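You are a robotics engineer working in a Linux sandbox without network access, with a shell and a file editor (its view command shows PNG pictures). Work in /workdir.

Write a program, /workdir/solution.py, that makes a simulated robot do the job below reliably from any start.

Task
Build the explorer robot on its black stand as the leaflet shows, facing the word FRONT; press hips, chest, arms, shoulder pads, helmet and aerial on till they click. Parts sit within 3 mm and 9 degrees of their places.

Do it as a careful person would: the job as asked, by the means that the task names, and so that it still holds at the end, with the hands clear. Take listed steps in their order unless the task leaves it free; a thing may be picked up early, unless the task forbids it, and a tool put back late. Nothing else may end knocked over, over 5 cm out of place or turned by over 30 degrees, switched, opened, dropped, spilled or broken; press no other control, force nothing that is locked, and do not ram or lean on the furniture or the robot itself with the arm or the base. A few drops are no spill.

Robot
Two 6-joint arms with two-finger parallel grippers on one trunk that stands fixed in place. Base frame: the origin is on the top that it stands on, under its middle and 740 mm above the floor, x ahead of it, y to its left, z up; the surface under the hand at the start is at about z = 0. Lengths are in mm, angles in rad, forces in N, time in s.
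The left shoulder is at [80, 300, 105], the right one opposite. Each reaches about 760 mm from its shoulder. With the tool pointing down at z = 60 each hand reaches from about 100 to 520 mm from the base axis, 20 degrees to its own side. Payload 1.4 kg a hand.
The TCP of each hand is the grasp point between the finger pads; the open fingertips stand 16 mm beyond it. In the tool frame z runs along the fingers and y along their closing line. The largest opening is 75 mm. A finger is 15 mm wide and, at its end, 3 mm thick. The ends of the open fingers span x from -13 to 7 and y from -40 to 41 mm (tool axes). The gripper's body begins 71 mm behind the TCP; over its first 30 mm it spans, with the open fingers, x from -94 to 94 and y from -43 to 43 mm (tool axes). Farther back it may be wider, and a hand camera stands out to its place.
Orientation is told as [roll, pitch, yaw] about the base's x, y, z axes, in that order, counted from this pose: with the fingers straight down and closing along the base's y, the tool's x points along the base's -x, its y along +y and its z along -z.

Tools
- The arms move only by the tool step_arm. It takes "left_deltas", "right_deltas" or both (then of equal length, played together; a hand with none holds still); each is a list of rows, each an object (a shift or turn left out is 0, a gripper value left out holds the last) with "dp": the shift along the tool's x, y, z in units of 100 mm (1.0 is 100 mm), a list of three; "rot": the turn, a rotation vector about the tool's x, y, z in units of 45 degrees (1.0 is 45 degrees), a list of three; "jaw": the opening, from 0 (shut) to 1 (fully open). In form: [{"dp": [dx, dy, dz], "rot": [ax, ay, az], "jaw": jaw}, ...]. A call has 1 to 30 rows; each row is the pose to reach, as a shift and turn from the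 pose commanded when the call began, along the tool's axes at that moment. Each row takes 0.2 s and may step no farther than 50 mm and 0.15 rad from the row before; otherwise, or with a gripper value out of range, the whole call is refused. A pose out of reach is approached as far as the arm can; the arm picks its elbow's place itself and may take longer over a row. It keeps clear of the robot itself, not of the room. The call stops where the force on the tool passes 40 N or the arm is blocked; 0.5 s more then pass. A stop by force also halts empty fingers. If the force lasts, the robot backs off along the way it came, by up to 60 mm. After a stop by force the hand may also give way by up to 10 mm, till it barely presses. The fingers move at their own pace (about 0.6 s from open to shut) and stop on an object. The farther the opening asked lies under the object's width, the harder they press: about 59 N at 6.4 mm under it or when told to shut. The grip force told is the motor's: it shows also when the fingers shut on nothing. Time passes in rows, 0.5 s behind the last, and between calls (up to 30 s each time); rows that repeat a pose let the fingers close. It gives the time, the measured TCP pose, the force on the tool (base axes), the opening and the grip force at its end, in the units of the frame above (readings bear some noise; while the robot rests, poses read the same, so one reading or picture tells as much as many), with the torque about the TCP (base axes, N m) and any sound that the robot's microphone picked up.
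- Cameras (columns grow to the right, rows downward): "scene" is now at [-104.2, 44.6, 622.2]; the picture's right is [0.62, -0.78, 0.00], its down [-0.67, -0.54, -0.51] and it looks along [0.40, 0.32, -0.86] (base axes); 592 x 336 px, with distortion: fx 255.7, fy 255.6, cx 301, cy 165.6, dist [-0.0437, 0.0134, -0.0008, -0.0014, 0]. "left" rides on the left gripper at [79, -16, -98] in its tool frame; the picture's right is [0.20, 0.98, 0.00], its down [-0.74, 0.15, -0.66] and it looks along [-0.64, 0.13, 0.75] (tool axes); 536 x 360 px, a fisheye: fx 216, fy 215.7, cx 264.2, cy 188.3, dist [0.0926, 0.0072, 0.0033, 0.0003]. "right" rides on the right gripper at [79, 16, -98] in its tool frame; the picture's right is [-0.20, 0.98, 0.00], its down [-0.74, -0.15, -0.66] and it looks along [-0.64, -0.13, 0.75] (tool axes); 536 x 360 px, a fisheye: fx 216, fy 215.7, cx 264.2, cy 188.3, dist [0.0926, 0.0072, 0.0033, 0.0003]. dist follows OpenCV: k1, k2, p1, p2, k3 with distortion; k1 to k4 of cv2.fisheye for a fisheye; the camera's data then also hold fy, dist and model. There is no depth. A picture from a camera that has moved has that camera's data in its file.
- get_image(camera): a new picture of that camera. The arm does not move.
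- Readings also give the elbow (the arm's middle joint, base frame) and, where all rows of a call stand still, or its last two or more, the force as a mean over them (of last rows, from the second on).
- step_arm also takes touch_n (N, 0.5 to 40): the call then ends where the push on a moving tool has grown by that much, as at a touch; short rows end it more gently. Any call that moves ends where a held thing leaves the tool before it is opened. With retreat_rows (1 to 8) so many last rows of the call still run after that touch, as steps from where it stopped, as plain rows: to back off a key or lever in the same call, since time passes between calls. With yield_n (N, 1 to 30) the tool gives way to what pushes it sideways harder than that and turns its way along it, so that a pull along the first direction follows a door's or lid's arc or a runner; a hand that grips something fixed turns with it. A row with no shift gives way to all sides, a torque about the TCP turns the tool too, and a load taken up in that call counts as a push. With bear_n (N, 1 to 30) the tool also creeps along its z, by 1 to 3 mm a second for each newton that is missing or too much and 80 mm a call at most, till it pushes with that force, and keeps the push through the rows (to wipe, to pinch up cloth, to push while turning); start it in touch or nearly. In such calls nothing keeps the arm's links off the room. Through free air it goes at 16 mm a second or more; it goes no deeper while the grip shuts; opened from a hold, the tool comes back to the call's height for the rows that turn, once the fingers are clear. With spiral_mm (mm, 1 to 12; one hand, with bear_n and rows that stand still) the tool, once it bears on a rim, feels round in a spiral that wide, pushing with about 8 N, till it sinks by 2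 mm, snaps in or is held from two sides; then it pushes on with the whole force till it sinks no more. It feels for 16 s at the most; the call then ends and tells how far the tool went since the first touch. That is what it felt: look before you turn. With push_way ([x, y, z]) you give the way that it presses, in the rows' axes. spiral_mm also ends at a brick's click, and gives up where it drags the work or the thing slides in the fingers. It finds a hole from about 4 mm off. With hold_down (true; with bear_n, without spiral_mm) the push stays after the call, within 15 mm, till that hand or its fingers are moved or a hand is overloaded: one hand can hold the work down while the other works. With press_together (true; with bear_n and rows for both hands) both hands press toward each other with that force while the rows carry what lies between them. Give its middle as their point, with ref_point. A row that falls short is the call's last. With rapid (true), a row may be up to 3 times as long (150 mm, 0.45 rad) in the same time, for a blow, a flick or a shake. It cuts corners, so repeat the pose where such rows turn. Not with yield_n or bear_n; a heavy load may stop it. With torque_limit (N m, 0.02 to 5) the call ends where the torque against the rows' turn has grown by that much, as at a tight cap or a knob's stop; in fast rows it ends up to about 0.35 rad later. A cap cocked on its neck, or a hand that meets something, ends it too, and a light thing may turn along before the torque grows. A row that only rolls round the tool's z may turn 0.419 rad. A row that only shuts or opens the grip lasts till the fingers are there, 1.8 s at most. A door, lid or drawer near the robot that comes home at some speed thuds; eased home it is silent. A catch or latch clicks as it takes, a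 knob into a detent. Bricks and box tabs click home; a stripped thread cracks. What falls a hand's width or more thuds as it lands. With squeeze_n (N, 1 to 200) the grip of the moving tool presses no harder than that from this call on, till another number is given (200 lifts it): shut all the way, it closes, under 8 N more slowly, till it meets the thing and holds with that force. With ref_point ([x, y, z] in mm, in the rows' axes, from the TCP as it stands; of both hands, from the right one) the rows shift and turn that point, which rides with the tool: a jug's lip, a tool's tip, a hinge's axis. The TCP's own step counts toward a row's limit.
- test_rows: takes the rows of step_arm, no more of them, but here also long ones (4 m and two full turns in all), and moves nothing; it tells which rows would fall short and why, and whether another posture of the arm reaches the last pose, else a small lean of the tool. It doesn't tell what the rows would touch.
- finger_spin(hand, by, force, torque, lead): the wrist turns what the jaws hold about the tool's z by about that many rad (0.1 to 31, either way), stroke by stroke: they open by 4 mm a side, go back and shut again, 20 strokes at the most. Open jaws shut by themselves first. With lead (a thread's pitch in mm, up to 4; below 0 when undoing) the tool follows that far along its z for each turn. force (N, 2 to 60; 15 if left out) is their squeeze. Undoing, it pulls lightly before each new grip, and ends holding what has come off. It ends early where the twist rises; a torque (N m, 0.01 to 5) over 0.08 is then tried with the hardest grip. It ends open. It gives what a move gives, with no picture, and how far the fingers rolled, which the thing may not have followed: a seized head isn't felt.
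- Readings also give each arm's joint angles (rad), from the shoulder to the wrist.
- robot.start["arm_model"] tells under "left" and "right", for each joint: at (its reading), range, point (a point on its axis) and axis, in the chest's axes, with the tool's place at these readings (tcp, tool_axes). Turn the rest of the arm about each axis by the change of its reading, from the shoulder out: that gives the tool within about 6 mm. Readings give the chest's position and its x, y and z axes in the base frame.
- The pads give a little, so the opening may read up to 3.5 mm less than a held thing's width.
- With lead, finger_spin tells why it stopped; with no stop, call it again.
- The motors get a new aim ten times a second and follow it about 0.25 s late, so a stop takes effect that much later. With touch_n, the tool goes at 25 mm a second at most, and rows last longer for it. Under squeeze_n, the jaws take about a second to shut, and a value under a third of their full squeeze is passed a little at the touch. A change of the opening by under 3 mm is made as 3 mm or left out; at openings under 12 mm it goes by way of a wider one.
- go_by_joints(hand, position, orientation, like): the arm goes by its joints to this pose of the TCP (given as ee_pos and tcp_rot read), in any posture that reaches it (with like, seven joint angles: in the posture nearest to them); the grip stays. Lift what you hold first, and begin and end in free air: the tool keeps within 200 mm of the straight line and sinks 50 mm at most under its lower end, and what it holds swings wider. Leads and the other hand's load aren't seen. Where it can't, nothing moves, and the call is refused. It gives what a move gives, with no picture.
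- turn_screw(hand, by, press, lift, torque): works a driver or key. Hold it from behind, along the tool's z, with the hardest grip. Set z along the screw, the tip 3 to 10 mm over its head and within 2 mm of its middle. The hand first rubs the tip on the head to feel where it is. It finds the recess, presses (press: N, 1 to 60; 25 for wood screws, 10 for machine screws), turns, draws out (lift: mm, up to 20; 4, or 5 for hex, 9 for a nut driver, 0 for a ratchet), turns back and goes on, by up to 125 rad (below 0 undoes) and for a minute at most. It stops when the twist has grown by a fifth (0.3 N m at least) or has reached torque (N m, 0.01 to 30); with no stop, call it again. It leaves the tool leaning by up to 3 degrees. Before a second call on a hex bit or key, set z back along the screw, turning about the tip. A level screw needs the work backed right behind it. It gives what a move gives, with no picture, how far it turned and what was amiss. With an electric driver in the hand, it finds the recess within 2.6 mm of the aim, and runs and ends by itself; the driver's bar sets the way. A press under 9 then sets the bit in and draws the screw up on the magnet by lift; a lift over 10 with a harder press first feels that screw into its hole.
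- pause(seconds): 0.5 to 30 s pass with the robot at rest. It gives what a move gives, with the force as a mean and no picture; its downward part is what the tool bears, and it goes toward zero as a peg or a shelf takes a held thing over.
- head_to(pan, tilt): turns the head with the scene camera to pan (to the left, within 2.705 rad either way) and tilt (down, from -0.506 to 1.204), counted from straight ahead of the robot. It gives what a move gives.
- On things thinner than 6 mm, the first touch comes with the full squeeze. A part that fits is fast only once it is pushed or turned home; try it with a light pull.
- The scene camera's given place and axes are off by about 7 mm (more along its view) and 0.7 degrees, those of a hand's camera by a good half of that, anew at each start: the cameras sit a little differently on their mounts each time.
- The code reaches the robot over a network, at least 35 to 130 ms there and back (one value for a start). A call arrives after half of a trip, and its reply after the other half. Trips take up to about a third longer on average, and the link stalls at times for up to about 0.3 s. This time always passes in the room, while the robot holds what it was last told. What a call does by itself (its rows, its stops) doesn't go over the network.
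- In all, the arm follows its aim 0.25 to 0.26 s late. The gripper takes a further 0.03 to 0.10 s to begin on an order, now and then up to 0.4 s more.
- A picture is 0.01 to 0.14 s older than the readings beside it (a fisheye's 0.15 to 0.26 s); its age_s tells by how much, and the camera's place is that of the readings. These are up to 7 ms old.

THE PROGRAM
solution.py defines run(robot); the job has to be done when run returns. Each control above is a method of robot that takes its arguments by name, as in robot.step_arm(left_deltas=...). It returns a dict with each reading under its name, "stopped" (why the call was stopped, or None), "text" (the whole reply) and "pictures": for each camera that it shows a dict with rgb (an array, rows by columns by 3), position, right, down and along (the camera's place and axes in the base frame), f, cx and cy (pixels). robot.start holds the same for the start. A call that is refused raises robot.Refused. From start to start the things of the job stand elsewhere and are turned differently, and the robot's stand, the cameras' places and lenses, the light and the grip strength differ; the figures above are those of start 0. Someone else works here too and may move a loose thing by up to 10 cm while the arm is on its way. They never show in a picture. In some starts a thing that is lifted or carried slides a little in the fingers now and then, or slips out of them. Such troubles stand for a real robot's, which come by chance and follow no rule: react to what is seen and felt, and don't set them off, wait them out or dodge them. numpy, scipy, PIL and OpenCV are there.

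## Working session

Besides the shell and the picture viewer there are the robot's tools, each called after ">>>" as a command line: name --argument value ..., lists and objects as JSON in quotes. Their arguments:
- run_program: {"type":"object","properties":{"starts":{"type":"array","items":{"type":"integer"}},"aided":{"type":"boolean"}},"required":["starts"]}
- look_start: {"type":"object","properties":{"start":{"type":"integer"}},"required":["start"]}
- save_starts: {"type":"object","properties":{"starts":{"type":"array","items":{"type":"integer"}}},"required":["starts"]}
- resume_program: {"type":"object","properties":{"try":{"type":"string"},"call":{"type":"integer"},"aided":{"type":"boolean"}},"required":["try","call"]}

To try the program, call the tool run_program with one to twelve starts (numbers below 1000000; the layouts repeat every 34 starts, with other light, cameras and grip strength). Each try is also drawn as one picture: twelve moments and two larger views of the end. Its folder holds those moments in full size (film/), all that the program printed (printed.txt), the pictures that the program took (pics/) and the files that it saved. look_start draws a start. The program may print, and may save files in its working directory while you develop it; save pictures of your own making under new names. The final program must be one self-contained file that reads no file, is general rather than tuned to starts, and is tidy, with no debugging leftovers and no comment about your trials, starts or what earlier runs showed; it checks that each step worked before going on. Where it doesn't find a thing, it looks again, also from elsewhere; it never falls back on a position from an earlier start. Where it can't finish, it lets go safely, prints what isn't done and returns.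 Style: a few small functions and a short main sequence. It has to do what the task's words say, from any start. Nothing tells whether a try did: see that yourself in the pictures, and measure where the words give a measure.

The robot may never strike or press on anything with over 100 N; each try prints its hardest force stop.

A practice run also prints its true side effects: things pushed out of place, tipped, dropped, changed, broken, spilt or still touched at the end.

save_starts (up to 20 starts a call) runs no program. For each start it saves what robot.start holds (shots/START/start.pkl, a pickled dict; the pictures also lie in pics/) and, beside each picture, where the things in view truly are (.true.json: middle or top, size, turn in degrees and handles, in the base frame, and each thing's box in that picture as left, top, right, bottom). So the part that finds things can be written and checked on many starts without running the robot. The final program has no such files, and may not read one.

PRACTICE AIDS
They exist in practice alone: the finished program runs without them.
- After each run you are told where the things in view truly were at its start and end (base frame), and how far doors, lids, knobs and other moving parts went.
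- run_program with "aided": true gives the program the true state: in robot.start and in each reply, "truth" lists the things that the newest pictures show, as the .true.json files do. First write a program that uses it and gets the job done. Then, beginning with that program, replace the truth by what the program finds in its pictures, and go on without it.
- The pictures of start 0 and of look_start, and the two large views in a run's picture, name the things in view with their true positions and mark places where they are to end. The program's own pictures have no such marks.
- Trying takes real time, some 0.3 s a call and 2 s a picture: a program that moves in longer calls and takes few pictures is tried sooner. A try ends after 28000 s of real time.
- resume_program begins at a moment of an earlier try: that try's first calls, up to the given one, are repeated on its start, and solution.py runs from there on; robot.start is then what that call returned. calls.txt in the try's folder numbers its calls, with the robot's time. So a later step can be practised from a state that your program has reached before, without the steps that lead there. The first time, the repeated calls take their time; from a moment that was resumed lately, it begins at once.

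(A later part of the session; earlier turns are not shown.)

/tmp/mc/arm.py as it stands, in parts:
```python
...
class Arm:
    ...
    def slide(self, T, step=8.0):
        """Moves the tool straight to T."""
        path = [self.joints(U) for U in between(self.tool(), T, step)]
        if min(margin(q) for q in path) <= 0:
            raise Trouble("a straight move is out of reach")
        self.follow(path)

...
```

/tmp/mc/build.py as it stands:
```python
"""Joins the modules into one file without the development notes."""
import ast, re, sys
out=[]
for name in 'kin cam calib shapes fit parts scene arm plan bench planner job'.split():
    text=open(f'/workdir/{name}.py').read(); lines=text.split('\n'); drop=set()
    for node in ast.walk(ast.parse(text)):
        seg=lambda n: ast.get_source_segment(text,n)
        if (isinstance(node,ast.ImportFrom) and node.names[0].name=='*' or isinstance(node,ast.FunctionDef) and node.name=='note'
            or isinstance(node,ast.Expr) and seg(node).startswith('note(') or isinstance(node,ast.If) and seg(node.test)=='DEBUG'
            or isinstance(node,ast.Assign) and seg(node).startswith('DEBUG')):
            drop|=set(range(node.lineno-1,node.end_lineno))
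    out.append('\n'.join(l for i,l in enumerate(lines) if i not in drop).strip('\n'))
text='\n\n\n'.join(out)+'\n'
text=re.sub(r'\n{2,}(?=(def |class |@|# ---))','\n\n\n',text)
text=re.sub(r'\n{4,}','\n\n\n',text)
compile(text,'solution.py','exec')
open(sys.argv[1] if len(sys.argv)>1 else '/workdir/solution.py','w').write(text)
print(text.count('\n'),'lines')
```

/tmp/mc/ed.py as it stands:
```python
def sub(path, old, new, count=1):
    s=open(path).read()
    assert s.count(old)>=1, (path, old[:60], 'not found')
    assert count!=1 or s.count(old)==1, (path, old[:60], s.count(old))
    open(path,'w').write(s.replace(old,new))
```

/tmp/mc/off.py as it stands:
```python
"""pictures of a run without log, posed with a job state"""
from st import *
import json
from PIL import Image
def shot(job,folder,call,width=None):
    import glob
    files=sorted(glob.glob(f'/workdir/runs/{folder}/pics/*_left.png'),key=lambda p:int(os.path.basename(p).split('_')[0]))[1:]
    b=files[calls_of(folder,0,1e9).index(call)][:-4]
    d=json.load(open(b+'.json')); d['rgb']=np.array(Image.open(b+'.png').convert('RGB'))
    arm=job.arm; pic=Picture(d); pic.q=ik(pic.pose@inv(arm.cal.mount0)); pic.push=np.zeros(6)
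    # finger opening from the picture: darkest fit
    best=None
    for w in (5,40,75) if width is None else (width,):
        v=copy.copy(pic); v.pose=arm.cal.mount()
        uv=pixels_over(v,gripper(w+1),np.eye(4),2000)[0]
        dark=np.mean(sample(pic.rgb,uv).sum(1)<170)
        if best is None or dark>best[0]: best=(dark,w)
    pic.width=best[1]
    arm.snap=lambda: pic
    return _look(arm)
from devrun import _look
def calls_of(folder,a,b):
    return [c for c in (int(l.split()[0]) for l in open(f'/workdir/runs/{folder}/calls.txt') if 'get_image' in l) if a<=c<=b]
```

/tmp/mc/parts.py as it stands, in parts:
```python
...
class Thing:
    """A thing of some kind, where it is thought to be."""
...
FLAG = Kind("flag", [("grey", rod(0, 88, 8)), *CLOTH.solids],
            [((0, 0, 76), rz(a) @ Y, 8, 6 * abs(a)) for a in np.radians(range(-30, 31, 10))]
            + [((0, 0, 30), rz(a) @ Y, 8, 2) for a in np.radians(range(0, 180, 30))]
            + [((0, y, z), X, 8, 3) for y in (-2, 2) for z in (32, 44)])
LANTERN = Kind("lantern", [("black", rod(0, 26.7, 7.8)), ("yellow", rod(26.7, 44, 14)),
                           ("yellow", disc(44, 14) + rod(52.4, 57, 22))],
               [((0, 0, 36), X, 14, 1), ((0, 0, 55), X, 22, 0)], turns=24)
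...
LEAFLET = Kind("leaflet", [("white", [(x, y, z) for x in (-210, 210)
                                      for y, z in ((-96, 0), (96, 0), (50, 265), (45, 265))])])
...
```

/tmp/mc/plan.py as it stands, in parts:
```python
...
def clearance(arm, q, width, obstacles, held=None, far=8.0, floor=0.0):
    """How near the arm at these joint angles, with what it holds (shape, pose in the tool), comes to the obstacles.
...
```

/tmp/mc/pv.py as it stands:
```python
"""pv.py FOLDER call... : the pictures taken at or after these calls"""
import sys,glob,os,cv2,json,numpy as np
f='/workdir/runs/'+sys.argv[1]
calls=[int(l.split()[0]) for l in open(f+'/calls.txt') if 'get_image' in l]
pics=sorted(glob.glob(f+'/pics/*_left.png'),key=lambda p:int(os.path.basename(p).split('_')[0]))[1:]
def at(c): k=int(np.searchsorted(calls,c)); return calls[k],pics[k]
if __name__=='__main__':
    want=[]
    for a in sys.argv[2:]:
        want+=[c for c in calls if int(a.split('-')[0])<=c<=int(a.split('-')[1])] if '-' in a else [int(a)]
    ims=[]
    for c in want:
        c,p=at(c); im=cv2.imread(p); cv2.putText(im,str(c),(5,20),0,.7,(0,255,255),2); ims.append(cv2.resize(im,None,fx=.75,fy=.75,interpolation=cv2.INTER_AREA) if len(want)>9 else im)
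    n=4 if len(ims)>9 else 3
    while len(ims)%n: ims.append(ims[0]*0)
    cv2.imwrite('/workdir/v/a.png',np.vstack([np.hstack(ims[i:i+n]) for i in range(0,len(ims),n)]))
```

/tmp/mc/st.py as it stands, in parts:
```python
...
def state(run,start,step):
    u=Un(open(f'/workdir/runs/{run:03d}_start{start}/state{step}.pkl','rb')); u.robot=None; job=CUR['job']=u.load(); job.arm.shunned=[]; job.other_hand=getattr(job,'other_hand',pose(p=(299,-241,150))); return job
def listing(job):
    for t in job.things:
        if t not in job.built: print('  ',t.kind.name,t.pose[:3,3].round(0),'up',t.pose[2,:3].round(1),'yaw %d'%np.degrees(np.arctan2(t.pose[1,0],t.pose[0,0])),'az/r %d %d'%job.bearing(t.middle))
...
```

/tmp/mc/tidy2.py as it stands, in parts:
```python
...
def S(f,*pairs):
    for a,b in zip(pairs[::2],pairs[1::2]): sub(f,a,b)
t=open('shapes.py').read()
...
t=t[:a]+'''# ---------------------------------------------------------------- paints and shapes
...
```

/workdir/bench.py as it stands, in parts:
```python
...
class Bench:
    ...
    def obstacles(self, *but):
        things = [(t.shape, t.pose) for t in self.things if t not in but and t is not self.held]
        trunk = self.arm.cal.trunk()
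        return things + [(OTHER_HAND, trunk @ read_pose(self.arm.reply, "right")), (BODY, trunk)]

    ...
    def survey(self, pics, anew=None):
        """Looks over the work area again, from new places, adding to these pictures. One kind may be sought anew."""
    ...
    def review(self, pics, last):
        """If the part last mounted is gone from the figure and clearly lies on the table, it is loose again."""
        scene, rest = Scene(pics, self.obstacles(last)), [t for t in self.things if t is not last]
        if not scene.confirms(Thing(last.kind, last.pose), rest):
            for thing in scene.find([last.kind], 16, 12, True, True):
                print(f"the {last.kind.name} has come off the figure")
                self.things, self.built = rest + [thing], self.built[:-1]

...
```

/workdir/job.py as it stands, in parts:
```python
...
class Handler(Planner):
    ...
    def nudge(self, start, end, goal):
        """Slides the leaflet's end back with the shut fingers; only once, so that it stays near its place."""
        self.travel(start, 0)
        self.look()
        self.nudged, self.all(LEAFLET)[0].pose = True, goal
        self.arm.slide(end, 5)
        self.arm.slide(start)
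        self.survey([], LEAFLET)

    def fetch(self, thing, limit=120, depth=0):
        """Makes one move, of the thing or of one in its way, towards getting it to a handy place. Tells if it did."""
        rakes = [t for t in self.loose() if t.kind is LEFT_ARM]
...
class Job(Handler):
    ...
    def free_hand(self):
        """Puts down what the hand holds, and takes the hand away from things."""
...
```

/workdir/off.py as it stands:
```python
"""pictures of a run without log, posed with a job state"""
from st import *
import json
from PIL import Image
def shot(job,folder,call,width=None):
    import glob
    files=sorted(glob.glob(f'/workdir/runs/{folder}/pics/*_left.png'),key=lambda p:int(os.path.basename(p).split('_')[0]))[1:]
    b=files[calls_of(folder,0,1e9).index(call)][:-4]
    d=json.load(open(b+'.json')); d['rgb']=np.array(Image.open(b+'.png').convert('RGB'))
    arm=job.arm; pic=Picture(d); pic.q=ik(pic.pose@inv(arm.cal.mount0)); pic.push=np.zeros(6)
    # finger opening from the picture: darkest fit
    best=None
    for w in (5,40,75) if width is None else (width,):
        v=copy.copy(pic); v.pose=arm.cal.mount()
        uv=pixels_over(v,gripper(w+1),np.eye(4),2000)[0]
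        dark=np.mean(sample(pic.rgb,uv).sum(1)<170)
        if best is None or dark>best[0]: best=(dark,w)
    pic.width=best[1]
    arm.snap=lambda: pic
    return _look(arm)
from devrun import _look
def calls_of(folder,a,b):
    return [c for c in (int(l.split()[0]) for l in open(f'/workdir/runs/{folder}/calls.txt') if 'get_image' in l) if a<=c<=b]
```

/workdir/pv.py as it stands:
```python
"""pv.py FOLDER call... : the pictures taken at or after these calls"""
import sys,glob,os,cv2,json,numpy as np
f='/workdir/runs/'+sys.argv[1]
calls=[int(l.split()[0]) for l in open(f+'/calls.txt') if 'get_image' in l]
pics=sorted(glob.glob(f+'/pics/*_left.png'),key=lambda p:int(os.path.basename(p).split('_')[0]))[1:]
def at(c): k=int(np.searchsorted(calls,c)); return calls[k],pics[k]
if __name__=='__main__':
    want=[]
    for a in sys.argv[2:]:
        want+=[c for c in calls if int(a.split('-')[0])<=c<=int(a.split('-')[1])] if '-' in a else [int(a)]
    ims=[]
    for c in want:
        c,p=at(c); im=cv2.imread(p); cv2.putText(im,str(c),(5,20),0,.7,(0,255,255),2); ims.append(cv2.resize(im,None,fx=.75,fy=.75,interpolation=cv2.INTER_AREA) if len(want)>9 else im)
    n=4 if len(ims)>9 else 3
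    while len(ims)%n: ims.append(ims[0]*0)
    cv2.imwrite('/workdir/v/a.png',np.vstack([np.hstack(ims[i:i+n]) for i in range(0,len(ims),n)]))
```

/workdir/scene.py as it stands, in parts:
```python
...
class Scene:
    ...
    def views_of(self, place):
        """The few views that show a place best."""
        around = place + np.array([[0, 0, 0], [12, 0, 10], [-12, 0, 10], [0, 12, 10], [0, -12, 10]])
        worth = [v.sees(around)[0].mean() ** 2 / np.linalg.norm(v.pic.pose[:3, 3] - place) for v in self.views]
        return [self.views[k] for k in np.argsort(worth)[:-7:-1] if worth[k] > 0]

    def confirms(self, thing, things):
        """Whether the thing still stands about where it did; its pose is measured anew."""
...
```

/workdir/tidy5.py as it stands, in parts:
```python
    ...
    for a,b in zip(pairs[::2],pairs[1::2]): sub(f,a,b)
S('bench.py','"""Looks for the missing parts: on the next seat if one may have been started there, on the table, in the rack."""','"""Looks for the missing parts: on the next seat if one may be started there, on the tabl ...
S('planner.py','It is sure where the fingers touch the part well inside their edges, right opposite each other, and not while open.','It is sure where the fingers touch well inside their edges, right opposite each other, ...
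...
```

```bash
cd /workdir; cat > t218.py <<'E'
from off import *
import scene as S; S.DEBUG=True
job=state(68,210926,14); t=time.time()
pics=[shot(job,'070_start752424',c,40) for c in (526,528,530,532,536)]
print(time.time()-t,[p.grid is not None for p in pics])
job.things=[t for t in job.things if t in job.built or not t.kind.grips or t.kind in (FLAG,LANTERN)]
job.review(pics,job.built[-1]); print(len(job.built)); listing(job); print(time.time()-t)
E
timeout 70 python3 -u t218.py 2>&1 | tail -42 | cut -c1-200 & cat runs/070_start759660/printed.txt runs/070_start279104/printed.txt; awk '$4=="get_image" {printf "%s:%d ", $1,$2}' runs/070_start759660/calls.txt | cut -c1-1500; wait
```

```text
step 7: a straight move is out of reach
step 7: the chest is not where it was
step 11: the left arm does not find its place
the explorer robot is built
step 4: stopped in row 6 (left hand): the held thing left the tool; the commanded pose is now the measured one
step 4: stopped in row 26 (left hand): the held thing left the tool; the commanded pose is now the measured one
step 7: a straight move is out of reach
step 11: the left arm is not where it was
step 11: the left arm does not find its place
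the explorer robot is built
4:3 6:5 8:7 10:9 12:11 14:13 16:16 18:18 20:19 22:22 24:24 26:26 28:62 32:67 35:74 37:76 40:84 45:91 47:100 51:105 54:113 58:119 60:126 63:130 66:139 68:141 71:149 76:156 78:164 82:169 85:177 87:179 90:186 95:194 97:198 100:202 103:208 105:210 108:218 113:225 115:233 120:240 123:248 125:250 128:258 132:263 135:274 138:277 141:286 143:288 146:296 150:302 153:319 158:335 160:340 162:343 164:346 166:350 168:353 170:356 172:359 174:363 176:368 178:372 180:376 182:380 184:383 186:406 190:417 192:421 194:424 196:427 198:430 200:434 202:437 204:440 206:444 208:448 210:454 212:457 214:461 216:465 218:501 222:507 225:514 227:516 230:524 239:534 243:542 245:546 247:549 249:552 251:556 253:560 255:563 257:567 259:572 261:576 263:580 266:588 268:594 270:598 272:624 276:629 279:638 281:640 284:647 288:652 290:659 292:664 294:692 308:722 310:725 312:736 317:745 321:760 325:766 328:778 330:783 332:792 347:826 349:831 351:838 353:841 355:851 367:879 369:884 371:892 376:899 380:916 384:922 386:929 389:933 393:945 395:947 398:955 408:966 411:982 416:990 420:1001 424:1007 426:1013 431:1020 435:1030 437:1032 440:1039 444:1045 446:1046 458:1072 460:1077 464:1099 467:1104 472:1122 482:1141 488:1158 490:1160 492:1168 496:1175 500:1185 504:1191 506:1201 509:1205 513:1216 517:1221 519:1230 523:1236 527:1247 529:1249 534:1259 539:1270 544:1281 549:1292 554:1303 559:1314 564:1325 569:1335 574:1346 579:1357 584:1368 589:1379 594:1390 605:1428 607:1431 609:1434 611:1438 613:1442 615:1445 617:1447 619:145
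0.7839093208312988 [True, True, True, True, True]
    confirm backpack 1
14
   stand [439. 247.   0.] up [-0. -0.  1.] yaw -136 az/r -8 377
   leaflet [557.  57.  -0.] up [-0. -0.  1.] yaw -137 az/r -26 554
   rack [227. -40.   0.] up [-0.  0.  1.] yaw 43 az/r -64 383
   flag [249. -63.   4.] up [-0.1  0.   1. ] yaw -136 az/r -64 419
   lantern [204. -17.   4.] up [0. 0. 1.] yaw -137 az/r -65 353
3.850477695465088
```

```bash
cd /workdir; python3 - <<'E'
from ed import sub
sub('bench.py','''        if not scene.confirms(Thing(last.kind, last.pose), rest):''','''        if not (scene.views_of(last.middle) and scene.confirms(Thing(last.kind, last.pose), rest)):''')
sub('bench.py','''is gone from the figure and clearly lies''','''does not show on the figure and clearly lies''')
E
sed -i 's/(526,528,530,532,536)/(518,520,524,526,528,530,532,534,536,538,540)/' t218.py
timeout 70 python3 -u t218.py 2>&1 | tail -42 | cut -c1-200 & python3 pv.py 070_start759660 146-160 523-534 589-609; wait
```

```text
1.4692316055297852 [True, True, True, True, True, True, True, True, True, True, True]
    confirm backpack 0.003
    [ 420. -123.] 2 1 backpack 0.039
    [ 438. -141.] 2 1 backpack 0.035
    [375. -69.] 4 1 backpack 0.025
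    [126. 531.] 2 0 None 0
    [555. 210.] 4 1 backpack 0.031
    [354. 810.] 2 1 backpack 0.022
    [537. 192.] 6 1 backpack 0.057
    [447.  90.] 6 0 None 0
    [363.  12.] 5 0 None 0
    [ 246. -108.] 4 1 backpack 0.011
    [375. 198.] 6 1 backpack 0.019
    [495. 213.] 5 1 backpack 0.044
14
   stand [439. 247.   0.] up [-0. -0.  1.] yaw -136 az/r -8 377
   leaflet [557.  57.  -0.] up [-0. -0.  1.] yaw -137 az/r -26 554
   rack [227. -40.   0.] up [-0.  0.  1.] yaw 43 az/r -64 383
   flag [249. -63.   4.] up [-0.1  0.   1. ] yaw -136 az/r -64 419
   lantern [204. -17.   4.] up [0. 0. 1.] yaw -137 az/r -65 353
17.740440130233765
```

View /workdir/v/a.png

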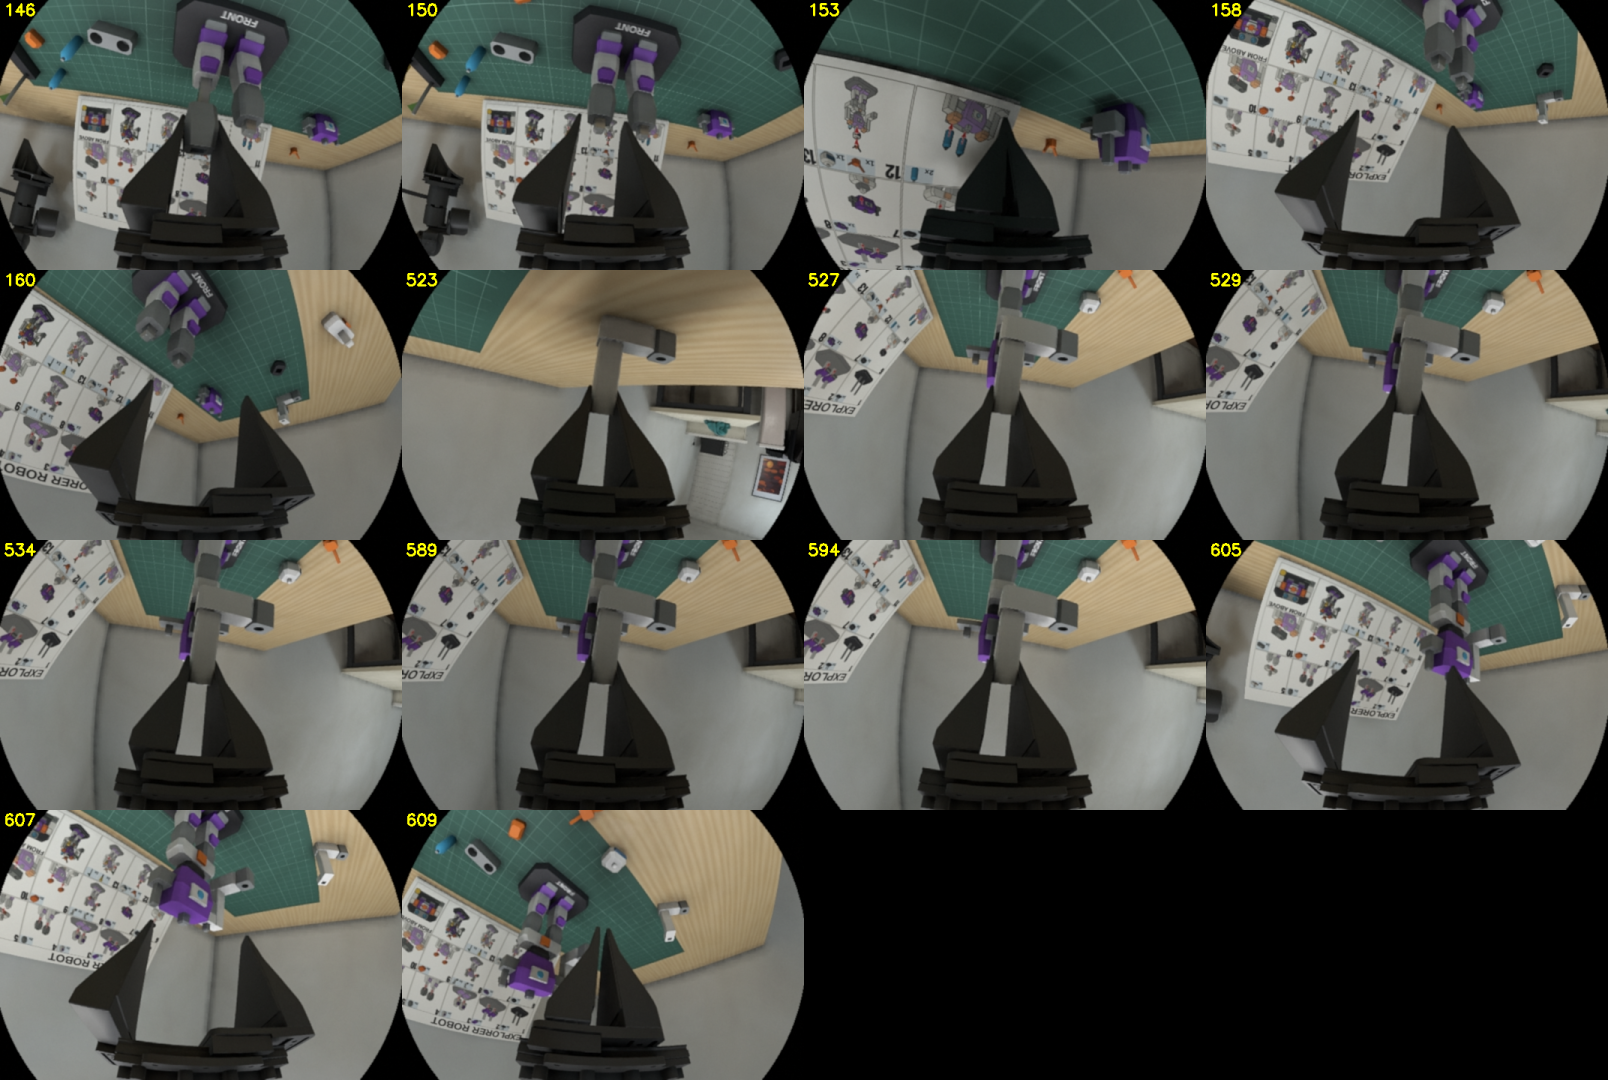

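```bash
cd /workdir; python3 - <<'E'
from ed import sub
sub('job.py','''        self.arm.slide(end, 5)
        self.arm.slide(start)
        self.survey([], LEAFLET)''','''        try:
            self.arm.slide(end, 5)
            self.arm.slide(start)
        except Trouble:
            self.free_hand()
        self.survey([], LEAFLET)''')
E
python3 build.py; python3 -c "import solution"; python3 -m pyflakes solution.py 2>/dev/null | head; awk 'length>120' solution.py; diff /tmp/solution_070.py solution.py; cp solution.py /tmp/solution_071.py; tar czf /tmp/bk_071.tgz kin.py cam.py calib.py shapes.py fit.py parts.py scene.py arm.py plan.py bench.py planner.py job.py; cat dryall.sh; pgrep -af python
```

```text
2606 lines
1034,1035c1034,1035
<     def find(self, kinds, size=22, tries=60, fallen=False):
<         """Finds one thing for each kind in the list, if it can. A poor match counts only for want of a better."""
---
>     def find(self, kinds, size=22, tries=60, fallen=False, sure=False):
>         """Finds one thing for each kind in the list, if it can. Unless it must be sure, a poor match does at need."""
1045c1045
<             elif quality > .05:
---
>             elif quality > .05 and not sure:
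1572c1572
<         """Brings the tool to a pose by a free way."""
---
>         """Brings the tool to a pose by a free way. The fingers narrow only when they have left things behind."""
1579a1580,1584
>         narrows = opening is not None and opening < arm.width
>         if narrows and clearance(arm, arm.q, opening, self.obstacles(), far=13) < 12:
>             away = next((k for k, q in enumerate(path) if apart(fk(q), fk(arm.q), 0) > 35), len(path) - 1)
>             arm.follow(path[:away + 1], rest=0)
>             path = path[away + 1:] or path[-1:]
1618a1624,1633
>         if self.built:
>             self.review(pics, self.built[-1])
> 
>     def review(self, pics, last):
>         """If the part last mounted does not show on the figure and clearly lies on the table, it is loose again."""
>         scene, rest = Scene(pics, self.obstacles(last)), [t for t in self.things if t is not last]
>         if not (scene.views_of(last.middle) and scene.confirms(Thing(last.kind, last.pose), rest)):
>             for thing in scene.find([last.kind], 16, 12, True, True):
>                 print(f"the {last.kind.name} has come off the figure")
>                 self.things, self.built = rest + [thing], self.built[:-1]
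2272,2273c2287,2291
<         self.arm.slide(end, 5)
<         self.arm.slide(start)
---
>         try:
>             self.arm.slide(end, 5)
>             self.arm.slide(start)
>         except Trouble:
>             self.free_hand()
2539a2558
>         seat = self.seat()
2546c2565,2567
<         """Does one step of the leaflet, trying again after any trouble. Tells whether it is done."""
---
>         """Mounts the part of a step, or an earlier one that has come off, trying again after any trouble.
> 
>         Tells whether that is done."""
2553c2574
<                 if len(self.built) == step:
---
>                 if len(self.built) <= step:
2582,2583c2603,2604
<     for step in range(len(STEPS)):
<         if not job.complete(step):
---
>     for _ in range(2 * len(STEPS)):
>         if len(job.built) == len(STEPS) or not job.complete(len(job.built)):
#!/bin/bash
# dry planner on the given RUN:start list; output in /tmp/dry
export OMP_NUM_THREADS=1 OPENBLAS_NUM_THREADS=1
printf '%s\n' "$@" | xargs -P2 -I{} bash -c '( time python3 /workdir/t99.py {} ) > /tmp/dry/{}.txt 2>&1'
```

```bash
cd /workdir; python3 - <<'E'
from ed import sub
sub('bench.py','''        narrows = opening is not None and opening < arm.width
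        if narrows and clearance(arm, arm.q, opening, self.obstacles(), far=13) < 12:''','''        room = 13 if opening is None else clearance(arm, arm.q, opening, self.obstacles(), far=13)
        if room < 1 or room < 12 and opening < arm.width:''')
sub('bench.py','''The fingers narrow only when they have left things behind.''','''The fingers move only when they have left things behind.''')
E
python3 build.py; python3 -c "import solution"; awk 'length>120' solution.py; sed -n 1570,1592p solution.py; cp solution.py /tmp/solution_071.py; tar czf /tmp/bk_071.tgz kin.py cam.py calib.py shapes.py fit.py parts.py scene.py arm.py plan.py bench.py planner.py job.py; python3 -c "print([n%34 for n in (560080, 258075, 668049, 853053, 771957, 437073, 553944, 764110, 646557, 229722, 325564, 571249, 739260, 347280, 545578, 79299, 767886, 812989, 910223, 217407)])"
```

```text
2606 lines

    def travel(self, T, opening=None):
        """Brings the tool to a pose by a free way. The fingers move only when they have left things behind."""
        arm, way = self.arm, self.way(T, opening)
        if way is None:
            raise Trouble("no free way")
        path = []
        for a, b in zip([arm.q] + way, way):
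            n = int(np.abs(b - a) @ SWEEP / 45) + 1
            path += [a + (b - a) * k / n for k in range(1, n + 1)]
        room = 13 if opening is None else clearance(arm, arm.q, opening, self.obstacles(), far=13)
        if room < 1 or room < 12 and opening < arm.width:
            away = next((k for k, q in enumerate(path) if apart(fk(q), fk(arm.q), 0) > 35), len(path) - 1)
            arm.follow(path[:away + 1], rest=0)
            path = path[away + 1:] or path[-1:]
        arm.follow(path, opening)
        if arm.strays():
            arm.take_over()
            arm.follow(way[-1:])

    def look(self):
        """A picture; where it shows bare table in a thing's place, the bench is marked for a new survey."""
        pic = self.arm.look()
[32, 15, 17, 27, 21, 3, 16, 28, 13, 18, 14, 15, 32, 4, 14, 11, 30, 15, 9, 11]
```

>>> run_program --starts '[560080,258075,668049,853053,771957,437073,553944,764110]'

```text
start 560080: the program ran to its end; ended at 2951 s after 1174 calls; force stops 0; side effects: none; picture: runs/071_start560080/film.png
truly, at the start (base frame, mm): purple boot middle [447.0, 455.0, 8.0], turned -130.0 degrees; white shin middle [419.0, 361.0, 22.0], turned -130.0 degrees; grey thigh middle [522.0, 186.0, 18.0], turned -137.0 degrees; purple boot middle [225.0, 273.0, 8.0], turned -119.0 degrees; white shin middle [323.0, 323.0, 22.0], turned -130.0 degrees; grey thigh middle [400.0, 65.0, 18.0], turned -118.0 degrees; black waist middle [524.0, 458.0, 8.0], turned -170.0 degrees; blue air tank middle [304.0, 83.0, 23.0], turned -108.0 degrees; blue air tank middle [306.0, -15.0, 23.0], turned -148.0 degrees; grey backpack middle [339.0, 138.0, 11.0], turned -149.0 degrees; flag middle [236.0, -78.0, 47.0], turned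 -135.0 degrees; yellow lantern middle [202.0, -21.0, 33.0], turned -135.0 degrees; white hip block middle [398.0, 511.0, 25.0], turned -102.0 degrees; purple chest middle [665.0, 343.0, 29.0], turned -136.0 degrees; white arm middle [610.0, 545.0, 38.0], turned -121.0 degrees; white arm middle [143.0, 232.0, 38.0], turned -111.0 degrees
truly, at the end (base frame, mm): purple boot middle [441.0, 268.0, 24.0], turned -135.0 degrees; purple boot middle [411.0, 238.0, 24.0], turned -135.0 degrees; white shin middle [445.0, 264.0, 54.0], turned -135.0 degrees; grey thigh middle [446.0, 262.0, 94.0], turned -135.0 degrees; flag middle [236.0, -78.0, 47.0], turned -135.0 degrees; yellow lantern middle [202.0, -21.0, 33.0], turned -135.0 degrees; white hip block middle [430.0, 249.0, 137.0], turned -135.0 degrees; purple chest middle [439.0, 239.0, 178.0], turned -136.0 degrees; white arm middle [452.0, 297.0, 154.0], turned -136.0 degrees; orange shoulder pad middle [403.0, 220.0, 200.0], turned -136.0 degrees; orange aerial middle [840.0, 272.0, 8.0], turned -137.0 degrees; figure stand middle [429.0, 250.0, 62.0], turned -135.0 degrees; leaflet middle [560.0, 25.0, 133.0], turned -130.0 degrees
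step 7: the aerial is not where it was
step 7: stopped in row 14 (left hand): the arm was blocked; the commanded pose is now the measured one
step 7: the aerial is out of reach
step 7: stopped in row 14 (left hand): the arm was blocked; the commanded pose is now the measured one
step 7: stopped in row 11 (left hand): the arm was blocked; the commanded pose is now the measured one
step 18: the aerial cannot be brought to its place
step 18: the aerial cannot be brought to its place
step 18: the aerial cannot be brought to its place
step 18: the aerial cannot be brought to its place
step 18: the aerial cannot be brought to its place
step 18: the aerial cannot be brought to its place
step 18: the aerial cannot be brought to its place
step 18: the aerial cannot be brought to its place
step 18: the aerial cannot be brought to its place
step 18: the aerial cannot be brought to its place
step 18: the aerial cannot be brought to its place
step 18: the aerial cannot be brought to its place
not mounted: aerial, lantern, flag

start 258075: the program ran to its end; ended at 1239 s after 596 calls; force stops 0; side effects: none; picture: runs/071_start258075/film.png
truly, at the start (base frame, mm): purple boot middle [337.0, 417.0, 8.0], turned -167.0 degrees; white shin middle [521.0, 324.0, 22.0], turned -147.0 degrees; grey thigh middle [499.0, 184.0, 18.0], turned -161.0 degrees; purple boot middle [233.0, 310.0, 8.0], turned -161.0 degrees; white shin middle [346.0, 161.0, 22.0], turned -165.0 degrees; grey thigh middle [384.0, 112.0, 18.0], turned -96.0 degrees; black waist middle [595.0, 285.0, 8.0], turned -126.0 degrees; blue air tank middle [388.0, -11.0, 23.0], turned -160.0 degrees; blue air tank middle [329.0, 98.0, 23.0], turned -128.0 degrees; grey backpack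 middle [228.0, 120.0, 11.0], turned -136.0 degrees; flag middle [236.0, -78.0, 47.0], turned -135.0 degrees; yellow lantern middle [202.0, -21.0, 33.0], turned -135.0 degrees; white hip block middle [418.0, 534.0, 25.0], turned -122.0 degrees; purple chest middle [634.0, 376.0, 29.0], turned -136.0 degrees; white arm middle [585.0, 568.0, 38.0], turned -146.0 degrees; white arm middle [175.0, 63.0, 38.0], turned -150.0 degrees
truly, at the end (base frame, mm): purple boot middle [411.0, 238.0, 24.0], turned -135.0 degrees; white shin middle [416.0, 234.0, 54.0], turned -136.0 degrees; grey thigh middle [417.0, 233.0, 94.0], turned 135.0 degrees; purple boot middle [441.0, 268.0, 24.0], turned -135.0 degrees; white shin middle [445.0, 263.0, 54.0], turned -135.0 degrees; grey thigh middle [446.0, 263.0, 94.0], turned -135.0 degrees; black waist middle [431.0, 247.0, 140.0], turned -135.0 degrees; blue air tank middle [441.0, 213.0, 189.0], turned -116.0 degrees; grey backpack middle [454.0, 225.0, 171.0], turned -136.0 degrees; flag middle [427.0, 307.0, 163.0], turned -136.0 degrees; yellow lantern middle [358.0, 236.0, 149.0], turned -81.0 degrees; white hip block middle [430.0, 249.0, 137.0], turned -135.0 degrees; purple chest middle [439.0, 239.0, 177.0], turned -135.0 degrees; white arm middle [450.0, 297.0, 154.0], turned -132.0 degrees; white arm middle [381.0, 226.0, 154.0], turned -132.0 degrees; orange shoulder pad middle [459.0, 275.0, 199.0], turned -135.0 degrees
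the explorer robot is built

start 668049: the program ran to its end; ended at 1583 s after 715 calls; force stops 0; side effects: none; picture: runs/071_start668049/film.png
truly, at the start (base frame, mm): purple boot middle [400.0, 396.0, 8.0], turned -157.0 degrees; white shin middle [537.0, 348.0, 22.0], turned -117.0 degrees; grey thigh middle [507.0, 212.0, 18.0], turned -137.0 degrees; purple boot middle [232.0, 242.0, 8.0], turned -125.0 degrees; white shin middle [366.0, 169.0, 22.0], turned -134.0 degrees; grey thigh middle [451.0, 136.0, 18.0], turned -104.0 degrees; black waist middle [583.0, 293.0, 8.0], turned -165.0 degrees; blue air tank middle [386.0, 90.0, 23.0], turned -159.0 degrees; blue air tank middle [298.0, 64.0, 23.0], turned -171.0 degrees; grey backpack middle [218.0, 106.0, 11.0], turned -117.0 degrees; flag middle [236.0, -78.0, 47.0], turned -135.0 degrees; yellow lantern middle [202.0, -21.0, 33.0], turned -135.0 degrees; white hip block middle [453.0, 500.0, 25.0], turned -140.0 degrees; purple chest middle [648.0, 371.0, 29.0], turned -132.0 degrees; white arm middle [581.0, 561.0, 38.0], turned -128.0 degrees; white arm middle [116.0, 119.0, 38.0], turned -145.0 degrees
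truly, at the end (base frame, mm): purple boot middle [441.0, 268.0, 24.0], turned -135.0 degrees; white shin middle [415.0, 234.0, 54.0], turned -135.0 degrees; grey thigh middle [446.0, 262.0, 94.0], turned 135.0 degrees; purple boot middle [411.0, 238.0, 24.0], turned -134.0 degrees; white shin middle [445.0, 263.0, 54.0], turned -135.0 degrees; grey thigh middle [416.0, 233.0, 94.0], turned -135.0 degrees; black waist middle [432.0, 248.0, 140.0], turned -135.0 degrees; blue air tank middle [440.0, 214.0, 190.0], turned -150.0 degrees; grey backpack middle [454.0, 225.0, 172.0], turned -139.0 degrees; flag middle [431.0, 308.0, 164.0], turned -137.0 degrees; white hip block middle [430.0, 249.0, 137.0], turned -135.0 degrees; purple chest middle [439.0, 239.0, 178.0], turned -136.0 degrees; white arm middle [452.0, 297.0, 154.0], turned -136.0 degrees; white arm middle [381.0, 228.0, 154.0], turned -135.0 degrees; orange shoulder pad middle [459.0, 275.0, 200.0], turned -135.0 degrees; orange shoulder pad middle [403.0, 220.0, 200.0], turned 44.0 degrees
step 5: the thigh is not where it was
step 18: stopped in row 4 (left hand): the held thing left the tool; the commanded pose is now the measured one
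step 19: stopped in row 30 (left hand): the held thing left the tool; the commanded pose is now the measured one
the explorer robot is built

start 853053: the program ran to its end; ended at 1501 s after 706 calls; force stops 0; side effects: none; picture: runs/071_start853053/film.png
truly, at the start (base frame, mm): purple boot middle [471.0, 377.0, 8.0], turned -114.0 degrees; white shin middle [373.0, 384.0, 22.0], turned -142.0 degrees; grey thigh middle [557.0, 304.0, 18.0], turned -163.0 degrees; purple boot middle [257.0, 311.0, 8.0], turned -98.0 degrees; white shin middle [344.0, 157.0, 22.0], turned -175.0 degrees; grey thigh middle [392.0, 113.0, 18.0], turned -113.0 degrees; black waist middle [532.0, 483.0, 8.0], turned -112.0 degrees; blue air tank middle [306.0, 79.0, 23.0], turned -144.0 degrees; blue air tank middle [335.0, 7.0, 23.0], turned -111.0 degrees; grey backpack middle [264.0, 109.0, 11.0], turned -122.0 degrees; flag middle [236.0, -78.0, 47.0], turned -135.0 degrees; yellow lantern middle [202.0, -21.0, 33.0], turned -135.0 degrees; white hip block middle [370.0, 496.0, 25.0], turned -150.0 degrees; purple chest middle [634.0, 342.0, 29.0], turned -132.0 degrees; white arm middle [581.0, 531.0, 38.0], turned -163.0 degrees; white arm middle [182.0, 51.0, 38.0], turned -101.0 degrees
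truly, at the end (base frame, mm): purple boot middle [441.0, 268.0, 24.0], turned -135.0 degrees; white shin middle [416.0, 235.0, 54.0], turned -135.0 degrees; grey thigh middle [417.0, 233.0, 94.0], turned -135.0 degrees; purple boot middle [411.0, 239.0, 24.0], turned -135.0 degrees; white shin middle [445.0, 264.0, 54.0], turned -135.0 degrees; grey thigh middle [447.0, 262.0, 94.0], turned -135.0 degrees; black waist middle [432.0, 248.0, 140.0], turned -136.0 degrees; blue air tank middle [467.0, 238.0, 190.0], turned -131.0 degrees; blue air tank middle [441.0, 213.0, 190.0], turned -83.0 degrees; grey backpack middle [454.0, 225.0, 172.0], turned -135.0 degrees; flag middle [431.0, 310.0, 165.0], turned -139.0 degrees; yellow lantern middle [360.0, 240.0, 149.0], turned -90.0 degrees; white hip block middle [430.0, 249.0, 137.0], turned -135.0 degrees; purple chest middle [440.0, 240.0, 178.0], turned -135.0 degrees; white arm middle [452.0, 298.0, 154.0], turned -135.0 degrees; white arm middle [382.0, 229.0, 154.0], turned -137.0 degrees
step 11: the left arm does not find its place
the explorer robot is built

start 771957: the program ran to its end; ended at 1723 s after 719 calls; force stops 0; side effects: none; picture: runs/071_start771957/film.png
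truly, at the start (base frame, mm): purple boot middle [481.0, 385.0, 8.0], turned -134.0 degrees; white shin middle [520.0, 219.0, 22.0], turned -104.0 degrees; grey thigh middle [551.0, 319.0, 18.0], turned -158.0 degrees; purple boot middle [256.0, 286.0, 8.0], turned -153.0 degrees; white shin middle [315.0, 168.0, 22.0], turned -158.0 degrees; grey thigh middle [384.0, 87.0, 18.0], turned -94.0 degrees; black waist middle [575.0, 420.0, 8.0], turned -131.0 degrees; blue air tank middle [318.0, 91.0, 23.0], turned -122.0 degrees; blue air tank middle [356.0, 54.0, 23.0], turned -136.0 degrees; grey backpack middle [265.0, 123.0, 11.0], turned -127.0 degrees; flag middle [236.0, -78.0, 47.0], turned -135.0 degrees; yellow lantern middle [202.0, -21.0, 33.0], turned -135.0 degrees; white hip block middle [386.0, 491.0, 25.0], turned -165.0 degrees; purple chest middle [640.0, 373.0, 29.0], turned -148.0 degrees; white arm middle [516.0, 584.0, 38.0], turned -124.0 degrees; white arm middle [158.0, 87.0, 38.0], turned -125.0 degrees
truly, at the end (base frame, mm): purple boot middle [441.0, 268.0, 24.0], turned -135.0 degrees; white shin middle [416.0, 234.0, 54.0], turned -136.0 degrees; purple boot middle [411.0, 238.0, 24.0], turned -135.0 degrees; white shin middle [445.0, 263.0, 54.0], turned -135.0 degrees; blue air tank middle [316.0, 90.0, 23.0], turned -123.0 degrees; blue air tank middle [356.0, 54.0, 23.0], turned -136.0 degrees; grey backpack middle [265.0, 123.0, 11.0], turned -127.0 degrees; flag middle [236.0, -78.0, 47.0], turned -135.0 degrees; yellow lantern middle [202.0, -21.0, 33.0], turned -135.0 degrees; white hip block middle [430.0, 249.0, 137.0], turned -135.0 degrees; white arm middle [451.0, 298.0, 154.0], turned -135.0 degrees; white arm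 middle [381.0, 228.0, 154.0], turned -135.0 degrees; orange shoulder pad middle [138.0, 318.0, 10.0], turned -146.0 degrees; white helmet middle [347.0, 352.0, 19.0], turned -119.0 degrees; orange aerial middle [416.0, 471.0, 14.0], turned -159.0 degrees; figure stand middle [429.0, 250.0, 62.0], turned -135.0 degrees
step 13: stopped in row 20 (left hand): the held thing left the tool; the commanded pose is now the measured one
step 13: stopped in row 13 (left hand): the held thing left the tool; the commanded pose is now the measured one
step 13: no shoulder pad is to be seen
step 13: no shoulder pad is to be seen
step 13: no shoulder pad is to be seen
step 13: no shoulder pad is to be seen
step 13: no shoulder pad is to be seen
step 13: no shoulder pad is to be seen
step 13: no shoulder pad is to be seen
step 13: no shoulder pad is to be seen
step 13: no shoulder pad is to be seen
step 13: no shoulder pad is to be seen
not mounted: shoulder pad, backpack, tank, tank, helmet, aerial, lantern, flag

start 437073: the program ran to its end; ended at 2126 s after 867 calls; force stops 0; side effects: none; picture: runs/071_start437073/film.png
truly, at the start (base frame, mm): purple boot middle [315.0, 414.0, 8.0], turned -123.0 degrees; white shin middle [501.0, 350.0, 22.0], turned -133.0 degrees; grey thigh middle [584.0, 315.0, 18.0], turned -144.0 degrees; purple boot middle [328.0, 298.0, 8.0], turned -127.0 degrees; white shin middle [313.0, 153.0, 22.0], turned -172.0 degrees; grey thigh middle [436.0, 143.0, 18.0], turned -149.0 degrees; black waist middle [416.0, 439.0, 8.0], turned -177.0 degrees; blue air tank middle [392.0, 72.0, 23.0], turned -145.0 degrees; blue air tank middle [330.0, -13.0, 23.0], turned -157.0 degrees; grey backpack middle [269.0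, 72.0, 11.0], turned -126.0 degrees; flag middle [236.0, -78.0, 47.0], turned -135.0 degrees; yellow lantern middle [202.0, -21.0, 33.0], turned -135.0 degrees; white hip block middle [571.0, 490.0, 25.0], turned -127.0 degrees; purple chest middle [646.0, 375.0, 29.0], turned -131.0 degrees; white arm middle [482.0, 573.0, 38.0], turned -111.0 degrees; white arm middle [77.0, 161.0, 38.0], turned -126.0 degrees
truly, at the end (base frame, mm): purple boot middle [411.0, 238.0, 24.0], turned -135.0 degrees; white shin middle [445.0, 264.0, 54.0], turned -135.0 degrees; grey thigh middle [417.0, 233.0, 94.0], turned 135.0 degrees; purple boot middle [441.0, 268.0, 24.0], turned -135.0 degrees; white shin middle [416.0, 234.0, 54.0], turned -135.0 degrees; blue air tank middle [440.0, 213.0, 190.0], turned -144.0 degrees; blue air tank middle [466.0, 237.0, 190.0], turned -165.0 degrees; grey backpack middle [454.0, 225.0, 172.0], turned -137.0 degrees; flag middle [236.0, -78.0, 47.0], turned -135.0 degrees; yellow lantern middle [202.0, -21.0, 33.0], turned -135.0 degrees; white hip block middle [430.0, 249.0, 137.0], turned -135.0 degrees; purple chest middle [440.0, 239.0, 178.0], turned -135.0 degrees; white arm middle [451.0, 298.0, 154.0], turned -135.0 degrees; white arm middle [381.0, 228.0, 154.0], turned -135.0 degrees; orange shoulder pad middle [404.0, 220.0, 200.0], turned 45.0 degrees; white helmet middle [431.0, 248.0, 214.0], turned -136.0 degrees
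step 7: the aerial is not where it was
step 18: the aerial cannot be brought to its place
step 18: the aerial cannot be brought to its place
step 18: the aerial cannot be brought to its place
step 18: the aerial cannot be brought to its place
step 18: the aerial cannot be brought to its place
step 18: the aerial cannot be brought to its place
step 18: the aerial cannot be brought to its place
step 18: the aerial cannot be brought to its place
step 18: the aerial cannot be brought to its place
step 18: the aerial cannot be brought to its place
step 18: the aerial cannot be brought to its place
step 18: the aerial cannot be brought to its place
not mounted: aerial, lantern, flag

start 553944: the program ran to its end; ended at 2065 s after 893 calls; force stops 0; side effects: none; picture: runs/071_start553944/film.png
truly, at the start (base frame, mm): purple boot middle [382.0, 356.0, 8.0], turned -105.0 degrees; white shin middle [499.0, 331.0, 22.0], turned -115.0 degrees; grey thigh middle [482.0, 390.0, 18.0], turned -151.0 degrees; purple boot middle [291.0, 297.0, 8.0], turned -150.0 degrees; white shin middle [334.0, 146.0, 22.0], turned -180.0 degrees; grey thigh middle [485.0, 140.0, 18.0], turned -147.0 degrees; black waist middle [562.0, 419.0, 8.0], turned -119.0 degrees; blue air tank middle [283.0, 73.0, 23.0], turned -126.0 degrees; blue air tank middle [255.0, 53.0, 23.0], turned -126.0 degrees; grey backpack middle [252.0, 123.0, 11.0], turned -139.0 degrees; flag middle [236.0, -78.0, 47.0], turned -135.0 degrees; yellow lantern middle [202.0, -21.0, 33.0], turned -135.0 degrees; white hip block middle [368.0, 453.0, 25.0], turned -121.0 degrees; purple chest middle [674.0, 320.0, 29.0], turned -162.0 degrees; white arm middle [664.0, 453.0, 38.0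], turned -127.0 degrees; white arm middle [140.0, 70.0, 38.0], turned -127.0 degrees
truly, at the end (base frame, mm): purple boot middle [440.0, 268.0, 24.0], turned -135.0 degrees; white shin middle [446.0, 263.0, 54.0], turned -135.0 degrees; grey thigh middle [446.0, 263.0, 94.0], turned 135.0 degrees; white shin middle [416.0, 233.0, 54.0], turned -135.0 degrees; grey thigh middle [416.0, 233.0, 94.0], turned 135.0 degrees; black waist middle [431.0, 248.0, 140.0], turned -136.0 degrees; blue air tank middle [442.0, 211.0, 190.0], turned -104.0 degrees; flag middle [430.0, 308.0, 164.0], turned -135.0 degrees; yellow lantern middle [359.0, 238.0, 149.0], turned -84.0 degrees; white hip block middle [430.0, 249.0, 137.0], turned -135.0 degrees; purple chest middle [440.0, 239.0, 178.0], turned -135.0 degrees; white arm middle [451.0, 298.0, 154.0], turned -135.0 degrees; white arm middle [381.0, 228.0, 154.0], turned -135.0 degrees; orange shoulder pad middle [459.0, 275.0, 200.0], turned -136.0 degrees; orange shoulder pad middle [404.0, 220.0, 200.0], turned -137.0 degrees; white helmet middle [431.0, 248.0, 214.0], turned -137.0 degrees
step 7: the helmet does not stand where it was put
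step 8: the waist is not where it was
step 9: the grip on the chest is wrong
step 10: the right arm does not stand where it was put
step 10: the right arm is not where it was
step 10: the right arm is not where it was
step 18: stopped in row 15 (left hand): the held thing left the tool; the commanded pose is now the measured one
the explorer robot is built

start 764110: the program ran to its end; ended at 1309 s after 601 calls; force stops 0; side effects: none; picture: runs/071_start764110/film.png
truly, at the start (base frame, mm): purple boot middle [486.0, 421.0, 8.0], turned -103.0 degrees; white shin middle [389.0, 338.0, 22.0], turned -122.0 degrees; grey thigh middle [526.0, 216.0, 18.0], turned -119.0 degrees; purple boot middle [231.0, 315.0, 8.0], turned -130.0 degrees; white shin middle [301.0, 277.0, 22.0], turned -151.0 degrees; grey thigh middle [477.0, 137.0, 18.0], turned -111.0 degrees; black waist middle [547.0, 474.0, 8.0], turned -139.0 degrees; blue air tank middle [374.0, 97.0, 23.0], turned -167.0 degrees; blue air tank middle [361.0, -38.0, 23.0], turned -161.0 degrees; grey backpack middle [255.0, 70.0, 11.0], turned -161.0 degrees; flag middle [236.0, -78.0, 47.0], turned -135.0 degrees; yellow lantern middle [202.0, -21.0, 33.0], turned -135.0 degrees; white hip block middle [617.0, 467.0, 25.0], turned -134.0 degrees; purple chest middle [652.0, 331.0, 29.0], turned -131.0 degrees; white arm middle [555.0, 569.0, 38.0], turned -126.0 degrees; white arm middle [146.0, 249.0, 38.0], turned -165.0 degrees
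truly, at the end (base frame, mm): purple boot middle [441.0, 268.0, 24.0], turned -135.0 degrees; white shin middle [445.0, 264.0, 54.0], turned -135.0 degrees; grey thigh middle [417.0, 233.0, 94.0], turned 135.0 degrees; purple boot middle [411.0, 238.0, 24.0], turned -136.0 degrees; white shin middle [415.0, 234.0, 54.0], turned -135.0 degrees; grey thigh middle [446.0, 262.0, 94.0], turned -135.0 degrees; black waist middle [431.0, 248.0, 140.0], turned -134.0 degrees; blue air tank middle [441.0, 212.0, 190.0], turned -131.0 degrees; grey backpack middle [454.0, 225.0, 172.0], turned -136.0 degrees; flag middle [430.0, 309.0, 164.0], turned -136.0 degrees; yellow lantern middle [360.0, 237.0, 149.0], turned -81.0 degrees; white hip block middle [430.0, 249.0, 137.0], turned -135.0 degrees; purple chest middle [440.0, 239.0, 178.0], turned -135.0 degrees; white arm middle [451.0, 298.0, 154.0], turned -135.0 degrees; white arm middle [381.0, 227.0, 154.0], turned -135.0 degrees; orange shoulder pad middle [459.0, 275.0, 200.0], turned -136.0 degrees
step 7: the hips or a part near it is not where it was
the explorer robot is built
```

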